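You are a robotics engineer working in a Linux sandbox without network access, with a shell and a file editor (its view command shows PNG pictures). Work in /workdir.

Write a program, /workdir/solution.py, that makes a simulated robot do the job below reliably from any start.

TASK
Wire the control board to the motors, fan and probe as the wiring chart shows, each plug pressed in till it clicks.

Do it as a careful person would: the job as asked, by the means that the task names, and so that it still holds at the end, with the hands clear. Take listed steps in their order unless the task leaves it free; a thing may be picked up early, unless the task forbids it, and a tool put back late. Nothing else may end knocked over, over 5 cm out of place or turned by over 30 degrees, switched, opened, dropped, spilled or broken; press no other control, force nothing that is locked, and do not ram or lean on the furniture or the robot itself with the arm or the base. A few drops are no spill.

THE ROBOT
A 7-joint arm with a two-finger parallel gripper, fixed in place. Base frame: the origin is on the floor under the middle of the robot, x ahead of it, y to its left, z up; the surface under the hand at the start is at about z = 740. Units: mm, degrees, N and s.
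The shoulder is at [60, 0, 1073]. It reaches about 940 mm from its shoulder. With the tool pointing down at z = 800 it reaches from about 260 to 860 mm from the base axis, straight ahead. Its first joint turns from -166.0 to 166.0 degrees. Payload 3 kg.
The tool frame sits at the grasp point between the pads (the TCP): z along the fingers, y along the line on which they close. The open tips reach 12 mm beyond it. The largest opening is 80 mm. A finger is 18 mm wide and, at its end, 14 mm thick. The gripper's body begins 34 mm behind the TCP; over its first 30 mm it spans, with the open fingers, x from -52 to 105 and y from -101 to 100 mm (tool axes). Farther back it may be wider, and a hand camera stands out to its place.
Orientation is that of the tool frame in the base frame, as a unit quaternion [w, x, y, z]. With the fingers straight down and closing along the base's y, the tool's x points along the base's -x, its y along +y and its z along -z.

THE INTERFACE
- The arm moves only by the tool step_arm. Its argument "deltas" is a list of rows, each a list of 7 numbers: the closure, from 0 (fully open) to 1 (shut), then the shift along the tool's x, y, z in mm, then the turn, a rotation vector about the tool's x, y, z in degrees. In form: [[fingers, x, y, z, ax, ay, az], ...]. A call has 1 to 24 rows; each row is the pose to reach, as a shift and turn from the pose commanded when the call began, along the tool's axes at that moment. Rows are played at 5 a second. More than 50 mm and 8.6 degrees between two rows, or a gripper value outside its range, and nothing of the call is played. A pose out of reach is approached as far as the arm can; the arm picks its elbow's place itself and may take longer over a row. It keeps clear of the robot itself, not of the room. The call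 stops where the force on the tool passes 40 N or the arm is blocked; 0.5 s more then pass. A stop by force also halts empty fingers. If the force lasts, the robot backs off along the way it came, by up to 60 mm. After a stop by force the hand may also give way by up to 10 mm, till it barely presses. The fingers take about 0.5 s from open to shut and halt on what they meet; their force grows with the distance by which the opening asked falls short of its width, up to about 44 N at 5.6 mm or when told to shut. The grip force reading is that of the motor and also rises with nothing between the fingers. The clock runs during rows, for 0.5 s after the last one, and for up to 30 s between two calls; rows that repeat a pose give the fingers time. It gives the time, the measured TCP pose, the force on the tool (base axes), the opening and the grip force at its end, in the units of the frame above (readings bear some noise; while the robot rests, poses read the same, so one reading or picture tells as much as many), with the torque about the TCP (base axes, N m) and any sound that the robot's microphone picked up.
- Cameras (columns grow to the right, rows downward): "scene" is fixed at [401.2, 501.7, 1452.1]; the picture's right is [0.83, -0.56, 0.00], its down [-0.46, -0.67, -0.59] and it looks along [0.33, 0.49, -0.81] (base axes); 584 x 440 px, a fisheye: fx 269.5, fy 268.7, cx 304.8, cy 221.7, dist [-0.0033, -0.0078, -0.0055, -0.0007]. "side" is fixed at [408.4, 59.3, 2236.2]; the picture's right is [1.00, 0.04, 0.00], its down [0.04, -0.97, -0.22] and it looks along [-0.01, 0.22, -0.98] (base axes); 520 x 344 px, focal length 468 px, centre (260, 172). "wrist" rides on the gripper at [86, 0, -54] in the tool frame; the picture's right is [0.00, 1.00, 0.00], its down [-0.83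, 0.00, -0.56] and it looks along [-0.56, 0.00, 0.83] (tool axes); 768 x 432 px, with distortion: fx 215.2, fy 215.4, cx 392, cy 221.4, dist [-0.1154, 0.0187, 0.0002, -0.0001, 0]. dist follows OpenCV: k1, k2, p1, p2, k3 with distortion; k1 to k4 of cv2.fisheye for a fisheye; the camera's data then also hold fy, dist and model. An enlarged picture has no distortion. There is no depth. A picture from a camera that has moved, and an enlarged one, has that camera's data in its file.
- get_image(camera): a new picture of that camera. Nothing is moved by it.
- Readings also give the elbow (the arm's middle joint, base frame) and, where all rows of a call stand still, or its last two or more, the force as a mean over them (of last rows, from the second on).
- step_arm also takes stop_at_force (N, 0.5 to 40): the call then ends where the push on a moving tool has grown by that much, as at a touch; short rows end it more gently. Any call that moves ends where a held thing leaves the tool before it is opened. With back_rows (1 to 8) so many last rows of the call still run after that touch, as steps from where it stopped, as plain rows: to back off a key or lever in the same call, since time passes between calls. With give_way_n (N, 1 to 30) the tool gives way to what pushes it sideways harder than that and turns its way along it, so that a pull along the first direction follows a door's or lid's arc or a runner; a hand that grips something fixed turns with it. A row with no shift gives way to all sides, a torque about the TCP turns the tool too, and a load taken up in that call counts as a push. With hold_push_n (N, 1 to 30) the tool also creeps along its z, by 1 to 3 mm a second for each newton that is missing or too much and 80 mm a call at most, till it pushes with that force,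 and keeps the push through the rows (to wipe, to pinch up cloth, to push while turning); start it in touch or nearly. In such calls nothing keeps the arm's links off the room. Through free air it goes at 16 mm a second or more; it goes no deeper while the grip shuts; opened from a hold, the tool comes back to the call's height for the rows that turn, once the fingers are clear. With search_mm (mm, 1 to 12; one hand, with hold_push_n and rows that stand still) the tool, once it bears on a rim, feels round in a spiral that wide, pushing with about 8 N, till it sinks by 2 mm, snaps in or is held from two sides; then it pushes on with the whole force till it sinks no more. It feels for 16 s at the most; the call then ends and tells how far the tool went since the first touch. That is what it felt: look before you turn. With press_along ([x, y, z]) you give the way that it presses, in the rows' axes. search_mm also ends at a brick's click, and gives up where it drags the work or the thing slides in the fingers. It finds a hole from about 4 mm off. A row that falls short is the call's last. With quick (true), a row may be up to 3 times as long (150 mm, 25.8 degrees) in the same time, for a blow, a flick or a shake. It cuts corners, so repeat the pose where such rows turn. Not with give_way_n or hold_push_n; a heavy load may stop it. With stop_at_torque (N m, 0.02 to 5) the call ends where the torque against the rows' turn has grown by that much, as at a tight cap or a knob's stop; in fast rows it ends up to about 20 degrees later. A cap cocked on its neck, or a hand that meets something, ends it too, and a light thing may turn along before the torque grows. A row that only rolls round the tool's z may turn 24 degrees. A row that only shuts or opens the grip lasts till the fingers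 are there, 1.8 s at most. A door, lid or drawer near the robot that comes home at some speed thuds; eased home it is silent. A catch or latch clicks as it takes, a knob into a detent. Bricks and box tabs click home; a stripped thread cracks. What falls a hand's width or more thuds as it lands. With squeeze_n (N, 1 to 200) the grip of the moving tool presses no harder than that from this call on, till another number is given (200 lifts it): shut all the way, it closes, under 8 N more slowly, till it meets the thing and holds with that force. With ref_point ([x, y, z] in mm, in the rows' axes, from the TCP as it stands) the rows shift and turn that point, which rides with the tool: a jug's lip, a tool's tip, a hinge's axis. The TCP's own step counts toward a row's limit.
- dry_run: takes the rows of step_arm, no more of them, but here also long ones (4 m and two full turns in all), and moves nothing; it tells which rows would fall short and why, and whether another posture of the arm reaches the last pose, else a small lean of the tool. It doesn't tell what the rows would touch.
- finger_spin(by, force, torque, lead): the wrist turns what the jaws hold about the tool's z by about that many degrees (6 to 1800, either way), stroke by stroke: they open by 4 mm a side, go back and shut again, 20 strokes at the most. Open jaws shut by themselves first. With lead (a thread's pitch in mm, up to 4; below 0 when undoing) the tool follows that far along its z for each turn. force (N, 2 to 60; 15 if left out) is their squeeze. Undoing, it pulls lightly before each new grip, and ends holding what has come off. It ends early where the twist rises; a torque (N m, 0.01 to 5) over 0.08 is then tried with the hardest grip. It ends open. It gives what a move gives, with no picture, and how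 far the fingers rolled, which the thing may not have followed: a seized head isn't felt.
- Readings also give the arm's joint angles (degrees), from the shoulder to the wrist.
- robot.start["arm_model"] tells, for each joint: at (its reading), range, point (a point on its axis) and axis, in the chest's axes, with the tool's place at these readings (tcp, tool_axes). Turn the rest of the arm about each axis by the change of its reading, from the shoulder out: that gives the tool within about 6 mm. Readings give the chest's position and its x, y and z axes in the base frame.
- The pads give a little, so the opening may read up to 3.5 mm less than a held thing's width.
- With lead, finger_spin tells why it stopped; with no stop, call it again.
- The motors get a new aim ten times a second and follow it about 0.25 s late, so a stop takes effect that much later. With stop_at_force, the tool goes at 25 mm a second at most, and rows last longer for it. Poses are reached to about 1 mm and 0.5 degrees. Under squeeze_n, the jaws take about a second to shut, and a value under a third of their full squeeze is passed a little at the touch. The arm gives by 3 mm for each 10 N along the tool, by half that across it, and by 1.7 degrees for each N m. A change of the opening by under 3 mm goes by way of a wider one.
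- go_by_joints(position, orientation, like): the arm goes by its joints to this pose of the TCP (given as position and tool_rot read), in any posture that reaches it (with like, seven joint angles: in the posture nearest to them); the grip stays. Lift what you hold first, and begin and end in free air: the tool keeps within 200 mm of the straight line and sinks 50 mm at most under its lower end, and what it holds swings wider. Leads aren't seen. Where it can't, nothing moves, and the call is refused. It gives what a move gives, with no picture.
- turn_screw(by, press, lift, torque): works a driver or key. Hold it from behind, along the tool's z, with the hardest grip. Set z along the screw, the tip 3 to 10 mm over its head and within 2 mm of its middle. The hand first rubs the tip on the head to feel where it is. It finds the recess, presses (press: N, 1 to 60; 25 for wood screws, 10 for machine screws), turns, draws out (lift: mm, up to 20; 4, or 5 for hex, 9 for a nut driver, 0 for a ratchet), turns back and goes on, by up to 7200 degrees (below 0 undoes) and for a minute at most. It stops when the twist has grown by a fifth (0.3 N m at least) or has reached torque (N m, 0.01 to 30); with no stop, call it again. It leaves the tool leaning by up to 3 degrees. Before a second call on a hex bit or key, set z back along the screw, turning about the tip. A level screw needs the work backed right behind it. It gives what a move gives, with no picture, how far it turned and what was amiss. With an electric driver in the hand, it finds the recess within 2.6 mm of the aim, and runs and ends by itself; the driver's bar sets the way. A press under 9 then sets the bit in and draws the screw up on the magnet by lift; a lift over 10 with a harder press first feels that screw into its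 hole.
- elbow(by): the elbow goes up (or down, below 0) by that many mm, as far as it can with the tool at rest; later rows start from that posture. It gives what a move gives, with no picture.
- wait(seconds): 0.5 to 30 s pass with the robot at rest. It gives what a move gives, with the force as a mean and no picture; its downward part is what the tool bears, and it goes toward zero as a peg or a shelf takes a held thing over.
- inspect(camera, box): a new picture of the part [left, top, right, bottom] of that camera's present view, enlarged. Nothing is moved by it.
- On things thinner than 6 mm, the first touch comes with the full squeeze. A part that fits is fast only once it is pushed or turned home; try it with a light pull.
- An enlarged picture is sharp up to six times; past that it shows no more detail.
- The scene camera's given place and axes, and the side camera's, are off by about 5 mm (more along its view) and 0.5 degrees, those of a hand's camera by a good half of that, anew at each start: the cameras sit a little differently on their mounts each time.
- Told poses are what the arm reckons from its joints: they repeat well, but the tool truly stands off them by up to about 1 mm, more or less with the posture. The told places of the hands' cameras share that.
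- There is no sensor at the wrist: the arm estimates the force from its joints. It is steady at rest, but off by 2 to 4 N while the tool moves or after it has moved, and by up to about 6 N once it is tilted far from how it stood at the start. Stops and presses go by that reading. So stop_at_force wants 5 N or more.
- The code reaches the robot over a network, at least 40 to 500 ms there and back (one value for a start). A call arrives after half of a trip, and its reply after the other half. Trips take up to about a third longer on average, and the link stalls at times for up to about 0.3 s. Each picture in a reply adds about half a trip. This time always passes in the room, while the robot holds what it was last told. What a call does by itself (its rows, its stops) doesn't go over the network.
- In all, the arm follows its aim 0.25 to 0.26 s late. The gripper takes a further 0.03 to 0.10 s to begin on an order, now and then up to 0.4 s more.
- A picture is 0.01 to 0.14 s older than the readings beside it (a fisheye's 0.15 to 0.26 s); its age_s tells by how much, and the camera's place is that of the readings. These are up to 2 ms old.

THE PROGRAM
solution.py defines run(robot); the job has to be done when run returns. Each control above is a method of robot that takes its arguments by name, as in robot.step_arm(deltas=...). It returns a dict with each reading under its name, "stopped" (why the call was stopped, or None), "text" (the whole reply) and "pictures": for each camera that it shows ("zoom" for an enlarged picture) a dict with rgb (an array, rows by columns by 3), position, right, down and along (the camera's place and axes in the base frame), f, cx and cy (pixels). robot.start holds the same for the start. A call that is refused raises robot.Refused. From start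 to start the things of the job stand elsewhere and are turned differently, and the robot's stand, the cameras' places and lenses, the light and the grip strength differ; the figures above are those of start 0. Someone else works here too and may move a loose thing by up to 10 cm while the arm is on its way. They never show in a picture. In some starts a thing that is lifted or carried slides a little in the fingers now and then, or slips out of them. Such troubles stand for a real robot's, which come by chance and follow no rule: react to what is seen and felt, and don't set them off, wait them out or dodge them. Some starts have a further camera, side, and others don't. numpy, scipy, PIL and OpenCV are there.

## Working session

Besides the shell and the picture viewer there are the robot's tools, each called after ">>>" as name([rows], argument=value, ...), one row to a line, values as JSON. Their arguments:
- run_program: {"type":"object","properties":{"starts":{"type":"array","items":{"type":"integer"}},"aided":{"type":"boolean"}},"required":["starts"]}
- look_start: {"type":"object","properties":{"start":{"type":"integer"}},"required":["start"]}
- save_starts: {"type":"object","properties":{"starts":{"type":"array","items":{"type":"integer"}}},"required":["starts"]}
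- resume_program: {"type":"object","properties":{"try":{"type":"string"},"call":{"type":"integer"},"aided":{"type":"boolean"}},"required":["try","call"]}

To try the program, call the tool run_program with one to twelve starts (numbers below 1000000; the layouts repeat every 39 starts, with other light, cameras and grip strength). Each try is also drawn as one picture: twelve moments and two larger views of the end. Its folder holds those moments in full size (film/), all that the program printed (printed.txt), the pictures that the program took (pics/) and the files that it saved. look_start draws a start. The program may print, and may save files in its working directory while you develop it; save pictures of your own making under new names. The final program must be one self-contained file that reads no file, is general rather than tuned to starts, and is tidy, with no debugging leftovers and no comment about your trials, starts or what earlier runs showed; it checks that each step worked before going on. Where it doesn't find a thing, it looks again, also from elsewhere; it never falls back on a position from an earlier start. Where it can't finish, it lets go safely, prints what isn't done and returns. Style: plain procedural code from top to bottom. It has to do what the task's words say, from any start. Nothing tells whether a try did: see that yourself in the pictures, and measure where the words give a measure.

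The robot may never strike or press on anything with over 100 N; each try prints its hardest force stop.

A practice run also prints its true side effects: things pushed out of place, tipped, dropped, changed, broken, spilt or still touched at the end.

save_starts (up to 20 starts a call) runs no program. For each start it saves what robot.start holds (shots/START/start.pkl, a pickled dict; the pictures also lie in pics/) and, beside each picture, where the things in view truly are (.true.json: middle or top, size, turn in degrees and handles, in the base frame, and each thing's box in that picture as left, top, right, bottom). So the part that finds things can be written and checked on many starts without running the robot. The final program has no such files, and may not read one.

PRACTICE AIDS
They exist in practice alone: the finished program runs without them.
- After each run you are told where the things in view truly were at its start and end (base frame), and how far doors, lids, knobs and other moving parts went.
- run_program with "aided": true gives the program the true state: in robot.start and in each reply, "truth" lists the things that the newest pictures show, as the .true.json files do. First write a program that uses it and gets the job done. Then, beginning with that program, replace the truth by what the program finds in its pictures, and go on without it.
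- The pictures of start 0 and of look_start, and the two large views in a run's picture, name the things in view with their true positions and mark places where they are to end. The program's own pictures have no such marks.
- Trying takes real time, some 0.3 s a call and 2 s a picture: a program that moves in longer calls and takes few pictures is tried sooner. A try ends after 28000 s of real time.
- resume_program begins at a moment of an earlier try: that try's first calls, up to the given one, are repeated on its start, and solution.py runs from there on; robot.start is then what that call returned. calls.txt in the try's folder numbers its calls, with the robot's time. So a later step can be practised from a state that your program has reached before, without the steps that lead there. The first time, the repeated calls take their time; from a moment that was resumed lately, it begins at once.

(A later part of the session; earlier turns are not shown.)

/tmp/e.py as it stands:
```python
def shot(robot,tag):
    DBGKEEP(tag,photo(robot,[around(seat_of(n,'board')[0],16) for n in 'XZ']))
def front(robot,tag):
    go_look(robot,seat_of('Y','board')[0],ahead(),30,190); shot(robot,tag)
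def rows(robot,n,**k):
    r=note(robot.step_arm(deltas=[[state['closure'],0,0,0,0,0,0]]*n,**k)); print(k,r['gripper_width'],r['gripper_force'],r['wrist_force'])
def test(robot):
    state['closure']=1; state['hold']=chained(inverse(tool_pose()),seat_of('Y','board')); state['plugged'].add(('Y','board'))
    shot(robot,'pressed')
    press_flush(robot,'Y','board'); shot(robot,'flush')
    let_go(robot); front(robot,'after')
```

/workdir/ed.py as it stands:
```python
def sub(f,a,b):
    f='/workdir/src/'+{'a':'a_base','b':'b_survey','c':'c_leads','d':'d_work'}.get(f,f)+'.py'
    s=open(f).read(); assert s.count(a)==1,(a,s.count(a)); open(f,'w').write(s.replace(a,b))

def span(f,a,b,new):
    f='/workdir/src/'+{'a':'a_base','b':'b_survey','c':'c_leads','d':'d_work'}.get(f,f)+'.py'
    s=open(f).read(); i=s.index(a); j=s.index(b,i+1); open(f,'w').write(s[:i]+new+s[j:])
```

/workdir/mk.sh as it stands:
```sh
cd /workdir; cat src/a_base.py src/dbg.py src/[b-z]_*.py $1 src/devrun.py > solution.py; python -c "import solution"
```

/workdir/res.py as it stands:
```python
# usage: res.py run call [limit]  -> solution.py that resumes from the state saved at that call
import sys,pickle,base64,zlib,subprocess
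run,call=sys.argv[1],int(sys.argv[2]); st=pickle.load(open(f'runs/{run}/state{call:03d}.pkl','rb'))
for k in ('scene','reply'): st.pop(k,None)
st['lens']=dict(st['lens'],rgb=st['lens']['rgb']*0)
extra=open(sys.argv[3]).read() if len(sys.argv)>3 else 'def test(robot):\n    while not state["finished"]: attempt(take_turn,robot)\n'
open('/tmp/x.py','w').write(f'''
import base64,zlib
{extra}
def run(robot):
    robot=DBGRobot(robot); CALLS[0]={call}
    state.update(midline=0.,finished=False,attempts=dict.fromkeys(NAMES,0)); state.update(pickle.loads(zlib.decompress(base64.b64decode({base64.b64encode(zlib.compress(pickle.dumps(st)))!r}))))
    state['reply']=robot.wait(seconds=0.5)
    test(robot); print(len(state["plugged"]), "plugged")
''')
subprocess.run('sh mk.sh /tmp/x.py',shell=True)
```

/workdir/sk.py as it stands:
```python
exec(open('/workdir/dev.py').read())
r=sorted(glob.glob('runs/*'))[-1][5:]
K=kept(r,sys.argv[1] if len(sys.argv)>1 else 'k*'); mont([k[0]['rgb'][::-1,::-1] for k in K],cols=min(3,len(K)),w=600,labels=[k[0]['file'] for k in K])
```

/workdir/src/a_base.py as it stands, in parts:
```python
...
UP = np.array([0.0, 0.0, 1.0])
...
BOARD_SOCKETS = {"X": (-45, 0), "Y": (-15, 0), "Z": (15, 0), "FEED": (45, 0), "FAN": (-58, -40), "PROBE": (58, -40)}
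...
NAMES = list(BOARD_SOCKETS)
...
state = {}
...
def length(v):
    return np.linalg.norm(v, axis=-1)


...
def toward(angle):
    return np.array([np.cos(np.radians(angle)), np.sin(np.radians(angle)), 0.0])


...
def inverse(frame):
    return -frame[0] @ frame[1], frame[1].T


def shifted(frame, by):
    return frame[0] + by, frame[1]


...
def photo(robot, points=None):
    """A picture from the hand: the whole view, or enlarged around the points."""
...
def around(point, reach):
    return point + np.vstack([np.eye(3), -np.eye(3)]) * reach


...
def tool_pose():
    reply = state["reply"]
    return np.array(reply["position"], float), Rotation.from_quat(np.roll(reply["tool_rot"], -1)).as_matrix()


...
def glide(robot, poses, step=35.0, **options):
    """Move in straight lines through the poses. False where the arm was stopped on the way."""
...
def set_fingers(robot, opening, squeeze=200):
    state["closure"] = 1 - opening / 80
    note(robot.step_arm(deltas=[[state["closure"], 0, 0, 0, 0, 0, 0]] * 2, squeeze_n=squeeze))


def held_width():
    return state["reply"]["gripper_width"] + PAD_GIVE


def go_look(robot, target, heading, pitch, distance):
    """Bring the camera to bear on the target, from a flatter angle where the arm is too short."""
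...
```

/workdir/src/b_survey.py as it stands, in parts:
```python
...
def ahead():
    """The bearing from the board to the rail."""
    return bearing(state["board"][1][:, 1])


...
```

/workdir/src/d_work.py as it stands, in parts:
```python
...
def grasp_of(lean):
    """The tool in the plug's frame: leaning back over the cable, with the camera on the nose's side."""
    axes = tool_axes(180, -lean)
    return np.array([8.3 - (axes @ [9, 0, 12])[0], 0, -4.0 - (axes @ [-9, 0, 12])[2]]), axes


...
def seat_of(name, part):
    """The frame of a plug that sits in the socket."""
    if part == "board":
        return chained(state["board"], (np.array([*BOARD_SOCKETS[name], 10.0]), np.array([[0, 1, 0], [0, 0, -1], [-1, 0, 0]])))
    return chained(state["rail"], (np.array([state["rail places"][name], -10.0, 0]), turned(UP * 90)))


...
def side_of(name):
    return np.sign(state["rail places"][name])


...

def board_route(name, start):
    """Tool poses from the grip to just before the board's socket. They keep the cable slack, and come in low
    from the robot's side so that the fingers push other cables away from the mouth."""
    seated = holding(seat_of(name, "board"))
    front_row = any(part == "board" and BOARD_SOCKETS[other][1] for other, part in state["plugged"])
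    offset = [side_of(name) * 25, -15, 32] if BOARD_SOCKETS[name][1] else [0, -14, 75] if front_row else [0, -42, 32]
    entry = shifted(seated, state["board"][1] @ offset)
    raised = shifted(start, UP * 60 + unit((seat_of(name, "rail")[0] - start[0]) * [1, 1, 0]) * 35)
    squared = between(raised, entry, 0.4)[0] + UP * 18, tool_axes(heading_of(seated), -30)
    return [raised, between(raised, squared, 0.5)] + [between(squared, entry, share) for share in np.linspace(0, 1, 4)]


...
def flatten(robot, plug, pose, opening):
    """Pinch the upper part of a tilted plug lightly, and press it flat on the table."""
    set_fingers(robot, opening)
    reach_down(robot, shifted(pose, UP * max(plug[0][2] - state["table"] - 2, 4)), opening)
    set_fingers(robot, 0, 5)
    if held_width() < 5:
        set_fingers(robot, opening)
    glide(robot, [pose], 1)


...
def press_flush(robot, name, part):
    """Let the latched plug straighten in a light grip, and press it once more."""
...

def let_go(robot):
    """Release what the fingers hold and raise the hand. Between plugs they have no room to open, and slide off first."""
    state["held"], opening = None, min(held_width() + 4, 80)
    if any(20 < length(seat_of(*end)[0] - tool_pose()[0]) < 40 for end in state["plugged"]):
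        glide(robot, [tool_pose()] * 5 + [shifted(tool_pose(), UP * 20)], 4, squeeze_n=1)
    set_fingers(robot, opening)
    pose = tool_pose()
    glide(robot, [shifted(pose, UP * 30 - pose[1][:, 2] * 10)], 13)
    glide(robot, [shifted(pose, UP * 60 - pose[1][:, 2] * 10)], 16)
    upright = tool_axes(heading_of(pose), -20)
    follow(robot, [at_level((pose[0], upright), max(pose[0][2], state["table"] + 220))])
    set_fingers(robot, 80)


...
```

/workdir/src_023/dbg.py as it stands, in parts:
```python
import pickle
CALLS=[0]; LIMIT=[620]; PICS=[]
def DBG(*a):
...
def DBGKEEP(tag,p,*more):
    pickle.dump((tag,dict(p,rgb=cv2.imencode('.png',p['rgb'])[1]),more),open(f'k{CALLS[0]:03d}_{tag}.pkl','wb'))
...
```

```bash
cd /workdir && cat src/b_survey.py src/c_leads.py; cat dev.py; cat ev.sh lg.sh
```

```text
# ---------------------------------------------------------------- the board and the rail

def mouths_of(part):
    """(frame, plug width) of each socket: x along the mouth, z out of it."""
    if part == "board":
        return [((np.array([x, y, 0.0]), np.eye(3)), PLUG_WIDTH[name]) for name, (x, y) in BOARD_SOCKETS.items()]
    return [((np.array([x, 0.0, 0.0]), turned([90, 0, 0])), width) for x, width in RAIL_SOCKETS]


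def board_guesses(picture):
    """Green patches of about the board's size, as (misfit, frame)."""
    cells = grid(np.arange(-300, 950, 2.5), np.arange(-950, 950, 2.5), [TABLE_Z + 18])[:, :, 0]
    red, green, blue = unwarp(picture, cells).astype(np.float32).transpose(2, 0, 1) + 1
    mask = (green > 1.35 * red) & (green > 1.1 * blue) & (blue > 0.9 * red) & (green > 25)
    mask = cv2.morphologyEx(mask.astype(np.uint8), cv2.MORPH_CLOSE, np.ones((5, 5)))
    guesses = []
    for outline in cv2.findContours(mask, cv2.RETR_EXTERNAL, cv2.CHAIN_APPROX_SIMPLE)[0]:
        corners = cells[outline[:, 0, 1], outline[:, 0, 0], :2].astype(np.float32)
        (x, y), (long, short), angle = cv2.minAreaRect(corners)
        if long < short:
            long, short, angle = short, long, angle + 90
        if toward(angle + 90)[:2] @ [x, y] < 0:
            angle += 180
        misfit = abs(long - 150) + abs(short - 95)
        if misfit < 70:
            middle = np.array([x, y, TABLE_Z + BOARD_MOUTH_Z])
            guesses.append((misfit, (middle + toward(angle + 90) * 27, turned(UP * angle))))
    return guesses


def match_sockets(pictures, part, guess, reach, swivel):
    """Search around the guess for the part's pattern of dark mouths in pale rims: (score, frame)."""
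    cells = grid(np.arange(-reach[0] - 185, reach[0] + 186), np.arange(-reach[1] - 70, reach[1] + 71), [0])[:, :, 0]
    facing = mouths_of(part)[0][0][1]
    scores = {width: 0 for width in (11, 13, 15)}
    for picture in pictures:
        red, camera = blurred(picture["rgb"][..., 0], 1.0), camera_of(picture)

        def shade(x, y):
            return sample(red, project(picture, out_of(guess, cells + facing @ [x, y, 0]), camera))

        long_sides = np.min([shade(x, y) for x in (-3, 3) for y in (-6, 6)], 0)
        for width in scores:
            rim = np.min([long_sides, shade(-width / 2 - 0.4, 0), shade(width / 2 + 0.4, 0)], 0)
            hole = np.max([shade(x * (width / 2 - 3), y) for x in (-1, 1) for y in (-1.5, 1.5)], 0)
            scores[width] += np.clip((rim - hole) / (rim + hole + 20), 0, 0.4) / len(pictures)
    best = 0.0, guess
    shifts = grid(np.arange(-reach[0], reach[0] + 1), np.arange(-reach[1], reach[1] + 1), [0]).reshape(-1, 3)
    for angle in np.arange(-swivel, swivel + 0.1, 0.4):
        axes = turned(UP * angle)
        total = sum(sample(scores[width], (shifts + axes @ mouth[0] - cells[0, 0])[:, 1::-1])
                    for mouth, width in mouths_of(part)) / 6
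        if total.max() > best[0]:
            best = float(total.max()), chained(guess, (shifts[total.argmax()], axes))
    return best


def mouth_edges(picture, part, frame, reach):
    """Where the mouths' edges show: model points, their pixels, and weights across the edge (mm per pixel)."""
    light = blurred(picture["rgb"][..., 0], 0.8) ** 2
    camera = camera_of(picture)
    steps = np.linspace(-reach, reach, 41)
    found = [np.zeros((0, 7))]
    for mouth, width in mouths_of(part):
        half = np.array([width / 2 - 1.12, 3.88, 0])
        outward = np.repeat([[1, 0, 0], [-1, 0, 0], [0, 1, 0], [0, -1, 0]], 6, 0)
        along = outward[:, [1, 0, 2]]
        points = out_of(mouth, (outward + along * np.tile(np.linspace(-0.75, 0.75, 6), 4)[:, None]) * half)
        lines = points[:, None] + (outward @ mouth[1].T)[:, None] * steps[:, None]
        pixels = project(picture, out_of(frame, lines), camera)
        if not in_view(picture, pixels).all():
            continue
        profile = sample(light, pixels)
        peak = np.gradient(ndimage.gaussian_filter1d(profile, 2, axis=1), axis=1).argmax(1)
        clear = (profile[:, -1] > 1.6 * profile[:, 0] + 100) & (peak > 1) & (peak < 39)
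        tangent = project(picture, out_of(frame, points + along @ mouth[1].T * 0.1), camera) - pixels[:, 20]
        across = unit(tangent[:, ::-1] * [1, -1]) * length(out_of(frame, mouth[0]) - camera[0]) / picture["f"]
        if clear.sum() >= 14:
            found.append(np.c_[points, pixels[np.arange(24), peak], across][clear])
    return np.vstack(found)


def edge_misfit(picture, camera, frame, edges):
    return ((project(picture, out_of(frame, edges[:, :3]), camera) - edges[:, 3:5]) * edges[:, 5:]).sum(1)


def nudged(frame, move):
    return chained(frame, (move[:3], turned(UP * move[3])))


def view_of(picture, part):
    """A view is (part, picture, edges of the mouths); the edges are sought ever more closely."""
    frame = match_sockets([picture], part, state[part], (24, 24), 2)[1]
    for reach in (3.0, 2.0, 1.0, 0.5):
        edges = mouth_edges(picture, part, frame, reach)
        fit = least_squares(lambda x: np.r_[edge_misfit(picture, camera_of(picture), nudged(frame, x), edges), x * 0.02],
                            np.zeros(4), loss="soft_l1", f_scale=0.15)
        frame = nudged(frame, fit.x)
    return part, picture, edges


def adjust(views):
    """Fit the parts' frames and the camera's seat on the hand to the views. False where too few are clear."""
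    parts = sorted({view[0] for view in views})
    views = [view for view in views if len(view[2]) >= 40]
    if any(sum(view[0] == part for view in views) < 2 for part in parts):
        return False

    def frames(x):
        return {part: nudged(state[part], move) for part, move in zip(parts, x[6:].reshape(-1, 4))}

    def misfit(x):
        return np.concatenate([edge_misfit(picture, camera_of(picture, x), frames(x)[part], edges)
                               for part, picture, edges in views] + [x[:3] * 0.02, x[3:6] * 0.3, x[6:] * 0.005])

    fit = least_squares(misfit, np.r_[state["mount_error"], np.zeros(4 * len(parts))], loss="soft_l1", f_scale=0.3)
    state.update(frames(fit.x), mount_error=fit.x[:6])
    DBG("adjust", [len(v[2]) for v in views], np.round(np.median(np.abs(fit.fun)), 3), np.round(fit.x[:6], 2))
    return True


def ahead():
    """The bearing from the board to the rail."""
    return bearing(state["board"][1][:, 1])


def confirm_board(robot, guess):
    """Look closely for the board near the guess; that also tells roughly how far the camera sits off along its view."""
    go_look(robot, out_of(guess, [0, -20, 0]), bearing(guess[1][:, 1]), -8, 230)
    picture, matches = photo(robot, out_of(guess, grid([-110, 110], [-85, 45], [0]))), []
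    for depth in range(-16, 17, 4):
        state["mount_error"][2] = depth
        matches.append((*match_sockets([picture], "board", guess, (40, 40), 16), depth))
    score, state["board"], state["mount_error"][2] = max(matches, key=lambda match: match[0])
    DBG("board", round(score, 2), np.round(state["board"][0], 1), np.round(guess[0], 1), state["mount_error"][2])
    if score < 0.18:
        raise Trouble("a green patch is not the board")
    state["views"] = [view_of(picture, "board")]


def find_board(robot):
    pictures = list(robot.start["pictures"].values())
    azimuth = bearing(robot.start["position"])
    for sweep in (0, -40, 40, -80, 80, 0):
        guesses = sorted((guess for picture in pictures for guess in board_guesses(picture)), key=lambda g: g[0])
        if any(attempt(confirm_board, robot, guess) for _, guess in guesses[:3]):
            return
        attempt(go_look, robot, toward(azimuth + sweep) * 520 + UP * TABLE_Z, azimuth + sweep, -15, 380)
        pictures = [photo(robot), robot.get_image(camera="scene")["pictures"]["scene"]]
    raise Trouble("the control board was not found")


def survey(robot):
    """Find the board and the rail, and calibrate the hand camera on their sockets."""
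    find_board(robot)
    views = state["views"]
    for looks in (((-70, -40), (0, 15), (90, -40), (160, -15)), ((-30, 12), (30, -25), (95, 10))):
        for swivel, pitch in looks:
            go_look(robot, out_of(state["board"], [0, -20, 0]), ahead() + swivel, pitch, 190)
            views.append(view_of(photo(robot, out_of(state["board"], grid([-78, 78], [-58, 18], [0]))), "board"))
        if adjust(views):
            break
    else:
        raise Trouble("the board's sockets were not made out")
    guess = shifted(state["board"], toward(ahead()) * 125 + UP * (RAIL_MOUTH_Z - BOARD_MOUTH_Z))
    for pitch, distance in ((20, 220), (12, 190), (27, 250)):
        pictures = []
        for side in (100, -100):
            go_look(robot, out_of(guess, [side, 0, 0]), ahead(), pitch, distance)
            pictures.append(photo(robot, out_of(guess, grid([side - 160, side + 160], [-40, 40], [0]))))
        score, state["rail"] = match_sockets(pictures, "rail", guess, (120, 60), 12)
        DBG("rail", round(score, 2))
        if score > 0.06 and adjust(views + [view_of(picture, "rail") for picture in pictures]):
            break
    else:
        raise Trouble("the rail's sockets were not made out")
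    state["table"] = (state["board"][0][2] - BOARD_MOUTH_Z + state["rail"][0][2] - RAIL_MOUTH_Z) / 2
    DBG("frames", np.round(state["board"][0], 2), round(ahead(), 2), np.round(into(state["board"], state["rail"][0]), 2), round(bearing(state["rail"][1][:, 1]) - ahead(), 2))


def begin(robot):
    start = robot.start
    state.clear()
    state.update(reply=start, arm=start["arm_model"], chest=np.array(start["chest position"], float),
                 mount_error=np.zeros(6), midline=0.0, closure=0.0, heard="", held=None, plugged=set(), finished=False,
                 misses={name: [] for name in NAMES}, sideways=dict.fromkeys(NAMES, 0), attempts=dict.fromkeys(NAMES, 0))
    state["lens"] = start["pictures"].get("wrist") or robot.get_image(camera="wrist")["pictures"]["wrist"]
    state["mount"] = chained(inverse(tool_pose()), camera_of(state["lens"]))


# ---------------------------------------------------------------- seeing the leads
# A plug's frame sits amid its body: x toward the nose, y across its width, z out of its broad face.

def disc(size):
    return cv2.getStructuringElement(cv2.MORPH_ELLIPSE, (size, size))


def depth_in(mask):
    return cv2.distanceTransform(mask.astype(np.uint8), cv2.DIST_L2, cv2.DIST_MASK_PRECISE)


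def white_of(rgb):
    """The colour cast of a picture that is mostly grey."""
    grey = np.median(rgb[::4, ::4], (0, 1))
    return grey / grey.mean()


def tints(rgb, blur=5):
    """For each pixel, the number of the lead whose colour it has, or -1. Outlines lie where the colour has halved."""
    hue, saturation, value = cv2.cvtColor(blurred(rgb / state["white"], 0.8), cv2.COLOR_RGB2HSV).transpose(2, 0, 1)
    off, colourful = np.abs(wrapped(hue[..., None] - state["hues"])), saturation * value
    glossy = (colourful > 22) & (np.abs(hue - 40) > 30)
    mask = ((saturation > 0.23) | glossy) & (colourful > 6) & (off.min(-1) < 22)
    mask &= (depth_in(mask) > blur // 2) & (colourful > 20) | (colourful > 0.5 * cv2.dilate(colourful, disc(blur)))
    return np.where(mask, off.argmin(-1), -1)


def at_height(lens, points, z):
    """Where the rays from the lens through the points reach that height."""
    return lens + (points - lens) * ((z - lens[2]) / (points[..., 2] - lens[2]))[..., None]


def overview(robot, variant):
    """A map of the leads around the board: coloured points 1 mm apart, their lead and how far within it they lie."""
    board = state["board"]
    level = state["table"] + 5 - board[0][2]
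    x, pitch = ((0, -24), (140, 4), (-140, 4))[variant]
    go_look(robot, out_of(board, [x, 20, level]), ahead(), pitch, 420)
    pictures = [photo(robot, out_of(board, grid([-20 * side, 540 * side], [-190, 190], [level]))) for side in (-1, 1)]
    cells = out_of(board, grid(np.arange(-575, 576), np.arange(-186, 230), [level])[:, :, 0])
    second = in_view(pictures[1], project(pictures[1], cells), 3)
    colours = np.where(second[..., None], unwarp(pictures[1], cells), unwarp(pictures[0], cells))
    state["white"] = white_of(colours[200:-200, 50:280])
    lens, tint = camera_of(pictures[0])[0], tints(colours)
    x, y, _ = into(board, at_height(lens, cells, state["table"] + 18)).transpose(2, 0, 1)
    on_board = (np.abs(x) < 82) & (y > -84) & (y < 26)
    tint[on_board & (tint == np.median(tint[on_board]))] = -1
    depth = sum(depth_in(tint == number) for number in range(len(NAMES)))
    tint[cv2.dilate((depth > 12).astype(np.uint8), disc(29)) > 0] = -1
    thick = cv2.dilate((depth > 4).astype(np.uint8), disc(11)) > 0
    tops = cells + UP * np.where(thick, 5, -1)[..., None]
    DBGMAP(colours, pictures)
    maps = {"points": cells, "tops": tops, "tint": tint, "depth": depth, "thick": thick}
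    return {"lens": lens, **{key: values[tint >= 0] for key, values in maps.items()}}


def rough_plugs(table, name):
    """Frames of the thick ends of a lead in the map, off the board and the rail."""
    mine = table["tint"] == NAMES.index(name)
    points, depth = table["points"][mine], table["depth"][mine]
    x, y, _ = into(state["board"], points).T
    left = np.where((np.abs(x) < 92) & (y > -94) & (y < 36) | (np.abs(x) < 245) & (y > 108), 0, depth)
    plugs = []
    while len(plugs) < 4 and left.max(initial=0) > 4:
        middle = points[(length(points - points[left.argmax()]) < 16) & (depth > 3.2)].mean(0)
        distance = length(points - middle)
        cable = points[(distance > 17) & (distance < 38)]
        if len(cable) > 15 and length(middle - cable.mean(0)) > 12:
            plugs.append((middle, turned(UP * bearing(middle - cable.mean(0)))))
        left[distance < 25] = 0
    return plugs


def lead_points(tables, name):
    """Points along a lead in space, from maps seen from different places, and which of them lie on a plug."""
    top, *others = tables
    heights = np.arange(2, 130, 1.5)
    mine = (top["tint"] == NAMES.index(name)) & (top["depth"] > 1.3)
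    spots = at_height(top["lens"], top["points"][mine][:, None], state["table"] + heights)
    miss = np.tile(heights * 0.003, (len(spots), 1))
    for table in others:
        seen = cKDTree(table["points"][(table["tint"] == NAMES.index(name)) & (table["depth"] > 1.3)])
        miss += np.minimum(seen.query(at_height(table["lens"], spots, state["table"] + 5))[0], 4)
    miss = ndimage.gaussian_filter1d(miss, 1.5, axis=1)
    found = miss.min(1) < 3
    return spots[np.arange(len(spots)), miss.argmin(1)][found], top["thick"][mine][found]


def plug_sight(picture, name, near):
    """The plug nearest to a point in a picture: a map of the distance from its outline (mm) and the ray to it."""
    camera = camera_of(picture)
    scale = length(near - camera[0]) / picture["f"]
    mask = (tints(picture["rgb"], 7) == NAMES.index(name)).astype(np.uint8)
    cores = depth_in(cv2.morphologyEx(mask, cv2.MORPH_CLOSE, disc(5))) * scale > 3.4
    count, labels, _, middles = cv2.connectedComponentsWithStats(cores.astype(np.uint8))
    if count < 2:
        raise Trouble("no plug shows where it was expected")
    nearest = 1 + length(middles[1:] - project(picture, near)).argmin()
    colourful = np.ptp(blurred(picture["rgb"] / state["white"], 0.8), axis=2)
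    mask &= colourful > 0.22 * np.median(colourful[labels == nearest])
    mask = cv2.medianBlur(cv2.morphologyEx(mask, cv2.MORPH_CLOSE, disc(5)), 5) > 0
    outline = blurred(np.where(mask, 0.5 - depth_in(mask), depth_in(~mask) - 0.5), 1.5) * scale
    return {"picture": picture, "camera": camera, "ray": ray_through(picture, middles[nearest]), "outline": outline}


def plug_edges(width):
    """Points on the body's edges and around the nose's root, the two faces that meet at each, and their rounding."""
    x, y, z = np.eye(3)
    body, root = np.array([10, width / 2, 5]) - ROUNDING, np.array([10, width / 2 - 1.5, 3.5])
    edges = []
    for a, share in grid([-1, 1], np.linspace(-0.85, 0.85, 6)).reshape(-1, 2):
        edges += [((along * share + first * a + second * b) * body, (first * a, second * b), ROUNDING)
                  for along, first, second in ((x, y, z), (y, z, x), (z, x, y)) for b in (-1, 1)]
        edges += [((x + along * share + side * a) * root, (side * a, -x), 0.15) for along, side in ((y, z), (z, y))]
    return [np.array(column) for column in zip(*edges)]


def hidden_by(low, high, points, rays):
    """Which rays, from the points toward the lens, pass through the box."""
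    ends = (np.array([low, high])[:, None, None] - points) / (rays + 1e-9)
    return ends.max(0).min(-1) > np.maximum(ends.min(0).max(-1), 0)


def fit_plug(sights, width, frames, stiffness=1e-3):
    """Fit each frame to the plug's outlines, held back by a stiffness per shift and turn: the best (misfit, frame)."""
    points, faces, rounding = plug_edges(width)
    places, axes = np.array([frame[0] for frame in frames]), np.array([frame[1] for frame in frames])
    moved = np.zeros((len(frames), 6))

    def gaps(points):
        world = places[:, None] + points @ axes.transpose(0, 2, 1)
        pixels = [project(sight["picture"], world, sight["camera"]) for sight in sights]
        return np.hstack([np.where(in_view(sight["picture"], seen), sample(sight["outline"], seen) + rounding, 1.0)
                          for sight, seen in zip(sights, pixels)])

    def on_outline(sight):
        rays = np.einsum("nij,ni->nj", axes, sight["camera"][0] - places)[:, None] - points
        first, second = np.einsum("pfj,npj->fnp", faces, rays) > 0
        hidden = hidden_by([10, 1.5 - width / 2, -3.5], [17, width / 2 - 1.5, 3.5], points, rays)
        hidden |= hidden_by([-16, -3, -3], [-10, 3, 3], points, rays)
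        return np.where(rounding == ROUNDING, (first != second) & ~hidden, first & ~second)

    for tolerance in np.geomspace(3, 0.3, 16):
        gap, used = gaps(points), np.hstack([on_outline(sight) for sight in sights])
        nudged = [points + way * 0.1 for way in np.eye(3)] + [points @ turned(way * 0.1).T for way in np.eye(3)]
        slope = np.stack([(gaps(other) - gap) / 0.1 for other in nudged], 1)
        weighted = slope * (used / (1 + (gap / tolerance) ** 2) ** 2)[:, None]
        system = weighted @ slope.transpose(0, 2, 1) + np.diag(stiffness + np.repeat([0.02, 0.002], 3))
        step = -np.linalg.solve(system, weighted @ gap[..., None] + (moved * stiffness)[..., None])[..., 0]
        step /= np.maximum(1, np.abs(step / np.repeat([3, 12], 3)).max(1, keepdims=True))
        moved += step
        places, axes = places + np.einsum("nij,nj->ni", axes, step[:, :3]), axes @ turned(step[:, 3:])
    misfit = (np.minimum(np.abs(gaps(points)), 1) * used).sum(1) / used.sum(1)
    ends = grid([13.5, -13], [-1.5, 0, 1.5], [0]).reshape(-1, 3) @ axes.transpose(0, 2, 1) + places[:, None]
    paleness = sum(sample(sight["picture"]["rgb"].min(2), project(sight["picture"], ends)) for sight in sights)
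    misfit += paleness[:, :3].sum(1) < paleness[:, 3:].sum(1)
    best = misfit.argmin()
    return float(misfit[best]), (places[best], axes[best])


def plug_pose(sights, width):
    """The plug's frame from one or more sights: (misfit, frame). It lies flat unless the outlines say otherwise."""
    lens, ray = sights[-1]["camera"][0], sights[-1]["ray"]
    middle = lens + ray * (state["table"] + 5 - lens[2]) / ray[2]
    if len(sights) > 1:
        across = [np.eye(3) - np.outer(sight["ray"], sight["ray"]) for sight in sights]
        middle = np.linalg.solve(sum(across), sum(a @ sight["camera"][0] for a, sight in zip(across, sights)))
    level = np.array([0, 0, 0 if len(sights) > 1 else 1e4, 1e4, 1e4, 0])
    misfit, frame = fit_plug(sights, width, [(middle, turned(UP * yaw)) for yaw in range(0, 360, 20)], level)
    if len(sights) > 1:
        turns = grid(range(0, 360, 36), [-35, 0, 35], [-45, 0, 45, 90]).reshape(-1, 3)
        guesses = [(middle, axes) for axes in Rotation.from_euler("ZYX", turns, degrees=True).as_matrix()]
        free = fit_plug(sights, width, [frame] + guesses * (misfit > 0.15), 1e-4)
        DBG("fit", misfit, free[0], free[1][0], np.degrees(np.arcsin(free[1][1][2, :2])))
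        if free[0] < 0.8 * misfit - 0.03:
            misfit, frame = free
    return misfit, (frame[0], frame[1] * ([1, 1, 1] if frame[1][2, 2] > 0 else [1, -1, -1]))


import glob,pickle,json,time,sys
from mont import *
for f in sorted(glob.glob('/workdir/src/[a-z]_*.py')): exec(compile(open(f).read(),f,'exec'))
np.set_printoptions(precision=2,suppress=True,linewidth=190)
LOG=[]
def DBG(*a): LOG.append(a)
def draw_plug(p,fr,w,im=None,col=(255,0,255)):
    im=p['rgb'].copy() if im is None else im
    for b in ((-10,10,-w/2,w/2,-5,5),(10,17,-w/2+1.5,w/2-1.5,-3.5,3.5)):
        px=(project(p,out_of(fr,grid(b[:2],b[2:4],b[4:]).reshape(8,3)))*16).astype(int)
        for i in range(8):
            for j in (1,2,4):
                if not i&j: cv2.line(im,tuple(px[i]),tuple(px[i|j]),col,1,cv2.LINE_AA,4)
    return im
def truths(s):
    T=[]
    for f in glob.glob(f'/workdir/shots/{s%39}/pics/*.true.json'):
        t=json.load(open(f)); T+=t['things'] if isinstance(t,dict) else t
    return T
def kept(run,pat='k*'):
    o=[]
    for f in sorted(glob.glob(f'/workdir/runs/{run}/{pat}.pkl')):
        tag,p,more=pickle.load(open(f,'rb')); p['rgb']=cv2.imdecode(p['rgb'],1); p['file']=f.split('/')[-1][:-4]; o.append((p,*more))
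    return o
def load_state(run,k=0):
    state.update(pickle.load(open(sorted(glob.glob(f'/workdir/runs/{run}/state*.pkl'))[k],'rb')))
def zooms(run):
    "call number -> picture, from the run's own pics"
    calls=[int(l.split()[0]) for l in open(f'/workdir/runs/{run}/calls.txt') if l.split()[-1] in ('inspect',)]
    fs=sorted(glob.glob(f'/workdir/runs/{run}/pics/*_zoom.png'),key=lambda f:int(f.split('/')[-1].split('_')[0]))
    return dict(zip(calls[-len(fs):],fs))
def loadpic(f): return dict(json.load(open(f[:-3]+'json')),rgb=cv2.imread(f)[...,::-1].copy(),on_hand=True)
PAL=np.array([[255,255,0],[0,255,0],[0,90,255],[200,0,255],[255,0,0],[255,140,0],[0,0,0]],np.uint8)
def topv(im): return np.ascontiguousarray(im.swapaxes(0,1)[::-1])
RP={"FAN": -180, "Y": -108, "X": -36, "FEED": 36, "Z": 108, "PROBE": 180}
def layout(k):
    load_state('009_start2',1); B=pickle.load(open('/workdir/boards.pkl','rb'))[k]
    st=pickle.load(open(f'/workdir/shots/{k}/start.pkl','rb'))
    state.update(board=(B[0],B[1]),chest=B[2],arm=st['arm_model'],reply=st,table=740.)
    state.update({'plugged':set(),'held width':None}); state['rail']=(out_of(state['board'],[0,120,8]),B[1])
def put(pose,q=None):
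    if q is None: q=postures(pose)[0][0]
    state['reply']=dict(state['reply'],position=pose[0],tool_rot=np.roll(Rotation.from_matrix(pose[1]).as_quat(),1)); state['reply']['joint angles']=q
def stray_of(steps):
    a,qa=tool_pose(),joint_angles(); o=[]
    for b,qb in steps:
        S=np.linspace(0,1,11); tcp=arm_poses(qa+S[:,None]*(qb-qa))[0]; d=tcp-(a[0]+S[:,None]*(b[0]-a[0])); o.append((length(d).max(),d[:,2].min(),np.abs(qb-qa).max())); a,qa=b,qb
    return np.array(o)
def survey_pics(run,n=7):
    load_state(run,0)
    fs=sorted(glob.glob(f'/workdir/runs/{run}/pics/*_zoom.png'),key=lambda f:int(f.split('/')[-1].split('_')[0]))[:n]
    P=[]
    for f in fs:
        p=loadpic(f); p['tool']=chained(camera_of(p),inverse(state['mount'])); P.append(p)
    return P
def state_at(run,call):
    fs=sorted(glob.glob(f'/workdir/runs/{run}/state*.pkl')); f=[f for f in fs if int(f[-7:-4])<=call][-1]; state.update(pickle.load(open(f,'rb')))
def table_at(run,call):
    global go_look,photo,DBGMAP
    P=pickle.load(open(f'/workdir/runs/{run}/o{call:03d}.pkl','rb')); P=[dict(p,rgb=cv2.imdecode(p['rgb'],1)) for p in P]
    keep=go_look,photo; go_look=lambda *a:None; photo=lambda *a:P.pop(0); DBGMAP=lambda *a:None
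    t=overview(None,0); go_look,photo=keep; return t
# ev.sh run [n]
grep -E "FLATTEN|LAYDOWN|PICK|PRESS|TROUBLE|REFUSED|SLID|SHIFT|CHECK|pop|thud|left the" runs/$1/dbg.txt | grep -v "loose set() standing set()" | grep -vE "PRESS.*snap$" | sed 's/array//g; s/  */ /g; s/\[ /[/g; s/ \]/]/g; s/\.[0-9]*//g; s/[(),]//g' | cut -c1-${3:-100} | head -${2:-40}
# lg.sh run from to
awk -v a=$2 -v b=$3 '{n=substr($1,2)+0; if(n>=a&&n<=b)print}' runs/$1/dbg.txt | grep -v " park " | sed 's/array//g; s/  */ /g; s/\[ /[/g; s/ \]/]/g' | cut -c1-${4:-130}
```

```bash
cd /workdir && python - <<'E'
from ed import *
sub('dbg','LIMIT=[620]','LIMIT=[800]')
sub('d','''        glide(robot, [tool_pose()] * 5 + [shifted(tool_pose(), UP * 20)], 4, squeeze_n=1)
''','''        glide(robot, [tool_pose()] * 5 + [shifted(tool_pose(), UP * 2 - toward(ahead()) * 11)], 2, squeeze_n=1)
''')
E
python res.py 025_start142 217 /tmp/e.py
```

```text
(no output)
```

>>> resume_program(try="025_start142", call=241)

```text
start 142: the program ran to its end; ended at 393 s after 14 calls; force stops 0; side effects: none; picture: runs/030_start142/film.png
truly, at the start (base frame, mm): yellow lead middle [527.0, 154.0, 742.0]; yellow plug middle [432.0, 255.0, 745.0], turned 44.0 degrees; yellow plug middle [621.0, 52.0, 745.0], turned -137.0 degrees; green lead middle [119.0, 620.0, 742.0]; green plug middle [27.0, 723.0, 745.0], turned 43.0 degrees; green plug middle [214.0, 520.0, 745.0], turned -137.0 degrees; blue lead middle [199.0, 642.0, 742.0]; blue plug middle [98.0, 737.0, 745.0], turned 48.0 degrees; blue plug middle [304.0, 551.0, 745.0], turned -132.0 degrees; purple lead middle [505.0, 222.0, 742.0]; purple plug middle [389.0, 298.0, 745.0], turned 58.0 degrees; purple plug middle [620.0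, 146.0, 745.0], turned -123.0 degrees; red lead middle [689.0, 266.0, 742.0]; red plug middle [575.0, 345.0, 745.0], turned 54.0 degrees; red plug middle [800.0, 183.0, 745.0], turned -126.0 degrees; orange lead middle [293.0, 698.0, 742.0]
truly, at the end (base frame, mm): yellow lead middle [427.0, 517.0, 787.0]; yellow plug middle [400.0, 506.0, 775.0], turned 135.0 degrees; yellow plug middle [487.0, 581.0, 776.0], turned -45.0 degrees; green lead middle [424.0, 535.0, 783.0]; green plug middle [420.0, 484.0, 775.0], turned 135.0 degrees; green plug middle [436.0, 632.0, 776.0], turned -45.0 degrees; blue lead middle [489.0, 451.0, 780.0]; blue plug middle [442.0, 464.0, 775.0], turned 135.0 degrees; blue plug middle [589.0, 479.0, 776.0], turned -45.0 degrees; purple lead middle [482.0, 466.0, 797.0]; purple plug middle [464.0, 442.0, 775.0], turned 136.0 degrees; purple plug middle [539.0, 530.0, 776.0], turned -45.0 degrees; red lead middle [689.0, 266.0, 742.0]; red plug middle [575.0, 345.0, 745.0], turned 54.0 degrees; red plug middle [800.0, 183.0, 745.0], turned -126.0 degrees; orange lead middle [293.0, 698.0, 742.0]
8 plugged
```

```bash
cd /workdir && python sk.py; sh lg.sh 030_start142 0 999 160
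```

```text
[220 376.4] . [-15.2 -11.1 45.1] F [0.6 1.4 0.2] w 14.9 [-14 67 61 126 -148 46 102]
[221 377.4] . [-15.1 -11. 45.1] F [0.8 1. -0.1] w 14.1 [-14 67 61 126 -148 46 102]
[222 379.6] . [-15.2 -11.1 45.1] F [1. 0.5 1.7] w 14.1 [-14 67 61 126 -148 46 102] STOP stopped in row 8: the force on the tool changed by as much as was asked;
[222 379.6] FLUSH Y board [0. -0. 0.] snap
[224 382.7] . [-15.3 -21. 46.2] F [3.7 2.7 -2.4] w 14.8 [-15 66 62 128 -149 46 103]
[225 384.0] . [-15.3 -21.4 46.4] F [0.1 1.4 0.1] w 18.8 [-15 66 62 128 -149 47 103]
[226 385.3] . [-15.2 -29.4 83.9] F [0.7 0. -1.4] w 18.8 [-19 62 66 132 -144 46 102]
[227 386.3] . [-15.8 -28.6 112.8] F [-0.2 0.7 -0.6] w 18.8 [-21 58 69 133 -140 45 100]
[227 386.3] plan 12.57 1 1
[228 389.2] . [-15.4 -21.1 219.8] F [0.8 1.7 -1.3] w 18.8 [-6 74 90 94 -60 103 45]
[229 390.6] . [-15.4 -21.3 220.3] F [0.9 1. -0.8] w 79.7 [-6 73 90 94 -60 103 45]
[229 390.6] plan 2.91 1 1
[230 393.0] . [-13.6 -57.2 138.2] F [0.7 1.8 -1.] w 79.7 [-26 56 76 136 -108 45 78]
```

View /workdir/v/a.png

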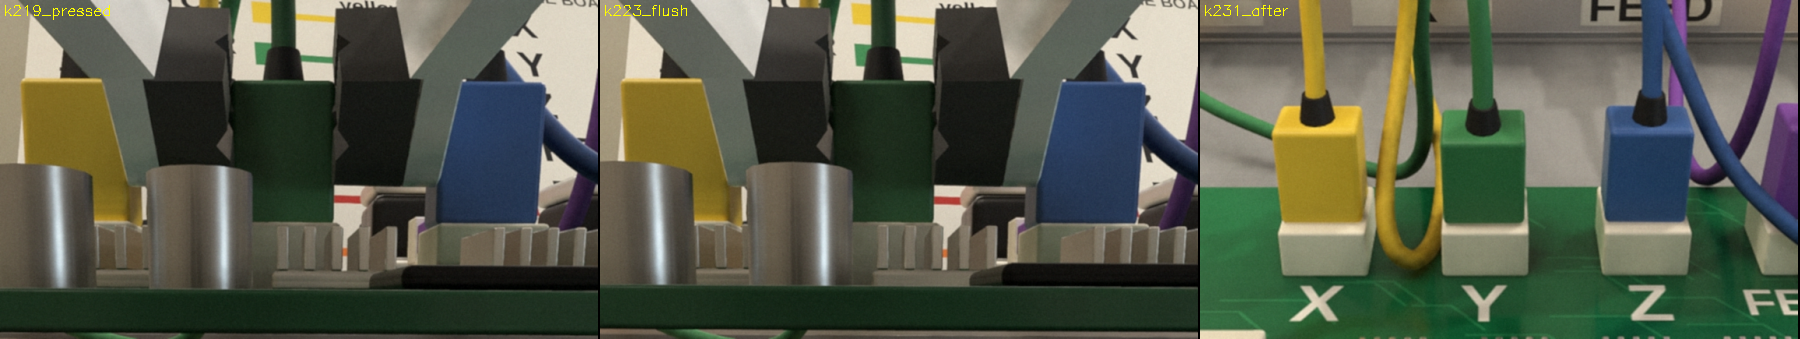

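```bash
cd /workdir && python - <<'E'
from ed import *
span('d','def let_go(robot):','    set_fingers(robot, opening)\n    pose = tool_pose()','''def let_go(robot):
    """Release what the fingers hold and raise the hand. Between plugs they have no room to open, and slide off first."""
    state["held"], opening = None, min(held_width() + 4, 80)
    if any(20 < length(seat_of(*end)[0] - tool_pose()[0]) < 40 for end in state["plugged"]):
        off = UP * (12 if front_row_taken() else 2) - toward(ahead()) * 12
        glide(robot, [tool_pose()] * 5 + [shifted(tool_pose(), off)], 2, squeeze_n=1)
''')
sub('d','''    front_row = any(part == "board" and BOARD_SOCKETS[other][1] for other, part in state["plugged"])
    offset = [side_of(name) * 25, -15, 32] if BOARD_SOCKETS[name][1] else [0, -14, 75] if front_row else [0, -42, 32]
''','''    offset = [side_of(name) * 25, -15, 32] if BOARD_SOCKETS[name][1] else [0, -14, 75] if front_row_taken() else [0, -42, 32]
''')
sub('d','''def board_route(name, start):''','''def front_row_taken():
    return any(part == "board" and BOARD_SOCKETS[name][1] for name, part in state["plugged"])


def board_route(name, start):''')
E
sh lg.sh 025_start147 17 48 150
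cat > /tmp/e2.py <<'E'
def test(robot):
    name=min(NAMES,key=lambda n:length(seat_of(n,'rail')[0]-tool_pose()[0]))
    def shot(tag): DBGKEEP(tag,photo(robot,around(seat_of(name,'rail')[0],22)))
    state['closure']=1; state['hold']=inverse(grasp_of(25)); state['plugged'].add((name,'rail'))
    shot('pressed')
    press_flush(robot,name,'rail'); shot('flush')
    let_go(robot); go_look(robot,seat_of(name,'rail')[0],ahead(),-8,200); shot('after')
E
python res.py 025_start147 18 /tmp/e2.py
```

```text
[17 31.8] READ [0.86, 0.93, 0.84, 0.17, 0.57, 0.62] [0.41, 0.35, 0.3, 0.03, 0.13, -0.43] [0 1 2 3 4 5]
[17 31.8] READ [0.86, 0.93, 0.83, 0.6, 0.57, 0.61] [0.42, 0.3, 0.24, 0.2, 0.12, -0.5] [0 1 2 3 4 5]
[17 31.8] HUES [50.2 143.7 -139.1 -95.6 0.4 20.9]
[18 31.8] READ [0.94, 0.81, 0.67, 0.86] [0.29, 0.38, -1.52, 0.24] [1 0 3 2]
[18 31.8] WIRING [46 134 220 272 3 20] {'X': -36, 'Y': -108, 'Z': 108, 'FEED': 36, 'FAN': -180, 'PROBE': 180}
[18 31.8] STATE
[18 31.8] plan 0.97 1 1
[19 36.1] . [1.2 56.6 339.8] F [-0.1 -0.1 0.] w 80.0 [40 42 -2 52 -1 109 -7]
[21 36.1] PICK FEED rail [(([28.1, -137.9]), 116), (([276.2, -28.6]), -69)] 7
[21 36.1] plan 2.12 1 1
[22 44.0] . [231.7 45.3 125.7] F [1.3 0.7 -0.9] w 80.0 [26 38 -6 101 -32 27 -108]
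[23 44.0] plug 0.1 [274.5 -26.5 -23.3] -66.7
[23 44.0] plan 1.31 1 1
[24 46.0] . [269.8 -28.5 70.1] F [-0.9 0.9 -0.2] w 80.0 [15 38 -3 110 -49 16 -100]
[25 46.0] fit 0.18 0.17 [713.2 155.3 746.4] [0.9 0.9]
[25 46.0] plug 0.18 [274.4 -26.2 -22.4] -66.74
[26 48.3] . [270.1 -28.3 31.4] F [-0.4 1. 0.6] w 24.7 [16 43 -4 107 -50 14 -98]
[27 49.8] . [269.9 -28.3 15.9] F [1.2 0.9 -0.6] w 24.7 [18 45 -6 106 -52 13 -95]
[28 51.1] . [269.9 -28.3 15.9] F [0.8 1. -0.3] w 14.3 [18 45 -6 106 -52 13 -95]
[29 51.1] near FEED 0.07 [-1.1 0. -0.2] [0. 2.6 0.2]
[30 53.5] . [269.6 -28.7 85.4] F [-0.3 0.2 -1.4] w 14.3 [14 36 -1 111 -48 18 -101]
[30 53.5] LAY 49 [203. -68. -23.3]
[30 53.5] plan 5.35 6 6
[31 55.7] . [269.6 -29.3 320.] F [-0.2 1.5 0.2] w 14.3 [12 10 2 117 -15 26 -131]
[32 57.6] . [241.4 -15.5 330.9] F [0.3 -0.5 -1.9] w 14.3 [7 10 10 115 -5 30 -175]
[33 58.7] . [241.3 -15.6 283.1] F [-0.3 -0.7 0.8] w 14.3 [7 13 10 118 -7 24 -174]
[34 59.8] . [192. 9.7 250.5] F [1.2 -2.7 1.9] w 14.3 [8 17 12 118 -8 20 -176]
[35 60.9] . [126.4 43.9 205.9] F [0.2 -0.6 -1.2] w 14.3 [7 23 19 117 -15 16 -174]
[36 62.3] . [36. 91.3 116.5] F [1.7 0.1 -0.2] w 14.3 [12 39 22 109 -31 12 -169]
[37 64.0] . [36. 93.2 47.5] F [-0.2 1.1 1.1] w 14.3 [16 47 16 105 -35 6 -166]
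[38 64.0] near FEED 0.14 [-1.5 -0. -0.9] [0. 2.8 -0.2]
[39 65.5] . [35.3 95.4 46.4] F [-0.4 0.2 0.3] w 14.3 [17 48 16 104 -35 6 -166]
[40 75.0] . [35.9 107.7 53.6] F [-0.7 0.5 -0.2] w 14.3 [14 49 20 101 -34 12 -168] STOP stopped in row 6: it sank and bears again, or is held from two 
[40 75.0] PRESS FEED rail [2.3 0.2 6.9] snap
[41 76.3] . [36. 107.7 53.6] F [0. 0.7 0.1] w 17.3 [14 49 20 101 -34 12 -168]
[42 77.8] . [36.1 103.8 92.5] F [-0.6 -0.1 -0.5] w 17.3 [12 44 23 104 -33 15 -168]
[43 78.9] . [35.7 104.6 122.8] F [-0.5 -0.3 -0.9] w 17.3 [9 41 26 105 -32 17 -170]
[43 78.9] plan 0.81 1 1
[44 80.4] . [35.2 107.6 219.6] F [1. 0.6 -0.5] w 17.3 [14 30 23 104 -15 30 -181]
[45 81.9] . [36.2 108.4 219.7] F [0.7 0.4 -0.3] w 80.0 [14 30 23 103 -15 30 -181]
[45 81.9] STATE
[45 81.9] plan 1.59 1 1
[46 87.2] . [1.2 55.9 339.3] F [0.2 1.8 -0.2] w 80.0 [34 42 9 53 -8 109 -4]
[48 87.2] PICK FEED board [(([206.5, -68.6]), -110)] 2
[48 87.2] plan 12.35 1 1
```

>>> resume_program(try="025_start147", call=40)

```text
start 147: the program ran to its end; ended at 96 s after 14 calls; force stops 0; side effects: none; picture: runs/031_start147/film.png
truly, at the start (base frame, mm): yellow lead middle [650.0, 56.0, 742.0]; yellow plug middle [545.0, 146.0, 745.0], turned 49.0 degrees; yellow plug middle [755.0, -34.0, 745.0], turned -131.0 degrees; green lead middle [271.0, 461.0, 744.0]; green plug middle [154.0, 535.0, 745.0], turned 56.0 degrees; green plug middle [391.0, 390.0, 745.0], turned -124.0 degrees; blue lead middle [315.0, 436.0, 742.0]; blue plug middle [233.0, 547.0, 745.0], turned 46.0 degrees; blue plug middle [398.0, 325.0, 745.0], turned -139.0 degrees; purple lead middle [587.0, 204.0, 742.0]; purple plug middle [458.0, 255.0, 745.0], turned 69.0 degrees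; purple plug middle [716.0, 154.0, 745.0], turned -111.0 degrees; red lead middle [759.0, 186.0, 742.0]; red plug middle [660.0, 283.0, 745.0], turned 45.0 degrees; red plug middle [855.0, 86.0, 745.0], turned -135.0 degrees; orange lead middle [397.0, 625.0, 742.0]
truly, at the end (base frame, mm): yellow lead middle [650.0, 56.0, 742.0]; yellow plug middle [545.0, 146.0, 745.0], turned 49.0 degrees; yellow plug middle [755.0, -34.0, 745.0], turned -131.0 degrees; green lead middle [271.0, 461.0, 744.0]; green plug middle [154.0, 535.0, 745.0], turned 56.0 degrees; green plug middle [391.0, 390.0, 745.0], turned -124.0 degrees; blue lead middle [315.0, 436.0, 742.0]; blue plug middle [233.0, 547.0, 745.0], turned 46.0 degrees; blue plug middle [398.0, 325.0, 745.0], turned -139.0 degrees; purple lead middle [607.0, 304.0, 758.0]; purple plug middle [637.0, 174.0, 745.0], turned -155.0 degrees; purple plug middle [644.0, 423.0, 776.0], turned -45.0 degrees; red lead middle [759.0, 186.0, 742.0]; red plug middle [660.0, 283.0, 745.0], turned 45.0 degrees; red plug middle [855.0, 86.0, 745.0], turned -135.0 degrees; orange lead middle [397.0, 625.0, 742.0]
1 plugged
```

```bash
cd /workdir && python sk.py; sh lg.sh 031_start147 0 999 160
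```

```text
[21 77.7] . [35.9 107.7 52.9] F [-0.6 -1.3 -0.5] w 15.0 [14 49 20 101 -34 12 -167]
[22 79.2] . [35.7 107.4 47.3] F [-0.1 -0.8 2.9] w 15.0 [15 50 20 101 -34 11 -167]
[23 80.4] . [35.7 107.3 47.] F [0.2 -0.1 3.8] w 14.3 [15 50 19 101 -34 11 -167]
[24 82.7] . [35.8 107.9 47.1] F [-0.1 -0.9 1.9] w 14.3 [14 50 20 100 -34 12 -168] STOP stopped in row 8: the force on the tool changed by as much as was asked; 
[24 82.7] FLUSH FEED rail [2.7 0.3 0.9] 
[26 84.7] . [35.7 108.4 46.8] F [-0.2 -0.7 -0.6] w 19.2 [14 50 20 100 -34 12 -168]
[27 86.2] . [35.7 104.1 85.3] F [-0.3 0. -0.7] w 19.2 [12 45 23 103 -34 14 -168]
[28 87.3] . [35.9 104.6 117.2] F [-1.1 1.8 -0.9] w 19.2 [9 42 26 105 -32 17 -169]
[28 87.3] plan 0.82 1 1
[29 88.8] . [36.2 108.9 219.6] F [0.8 0.2 -1.1] w 19.2 [14 30 24 103 -15 30 -181]
[30 90.3] . [35.7 109. 219.7] F [0.8 -0.5 -1.3] w 80.0 [14 30 23 103 -15 30 -181]
[30 90.3] plan 1.34 1 1
[31 95.5] . [37. 123.4 159.1] F [0.6 0.7 0.1] w 80.0 [30 49 9 68 -8 71 -5]
```

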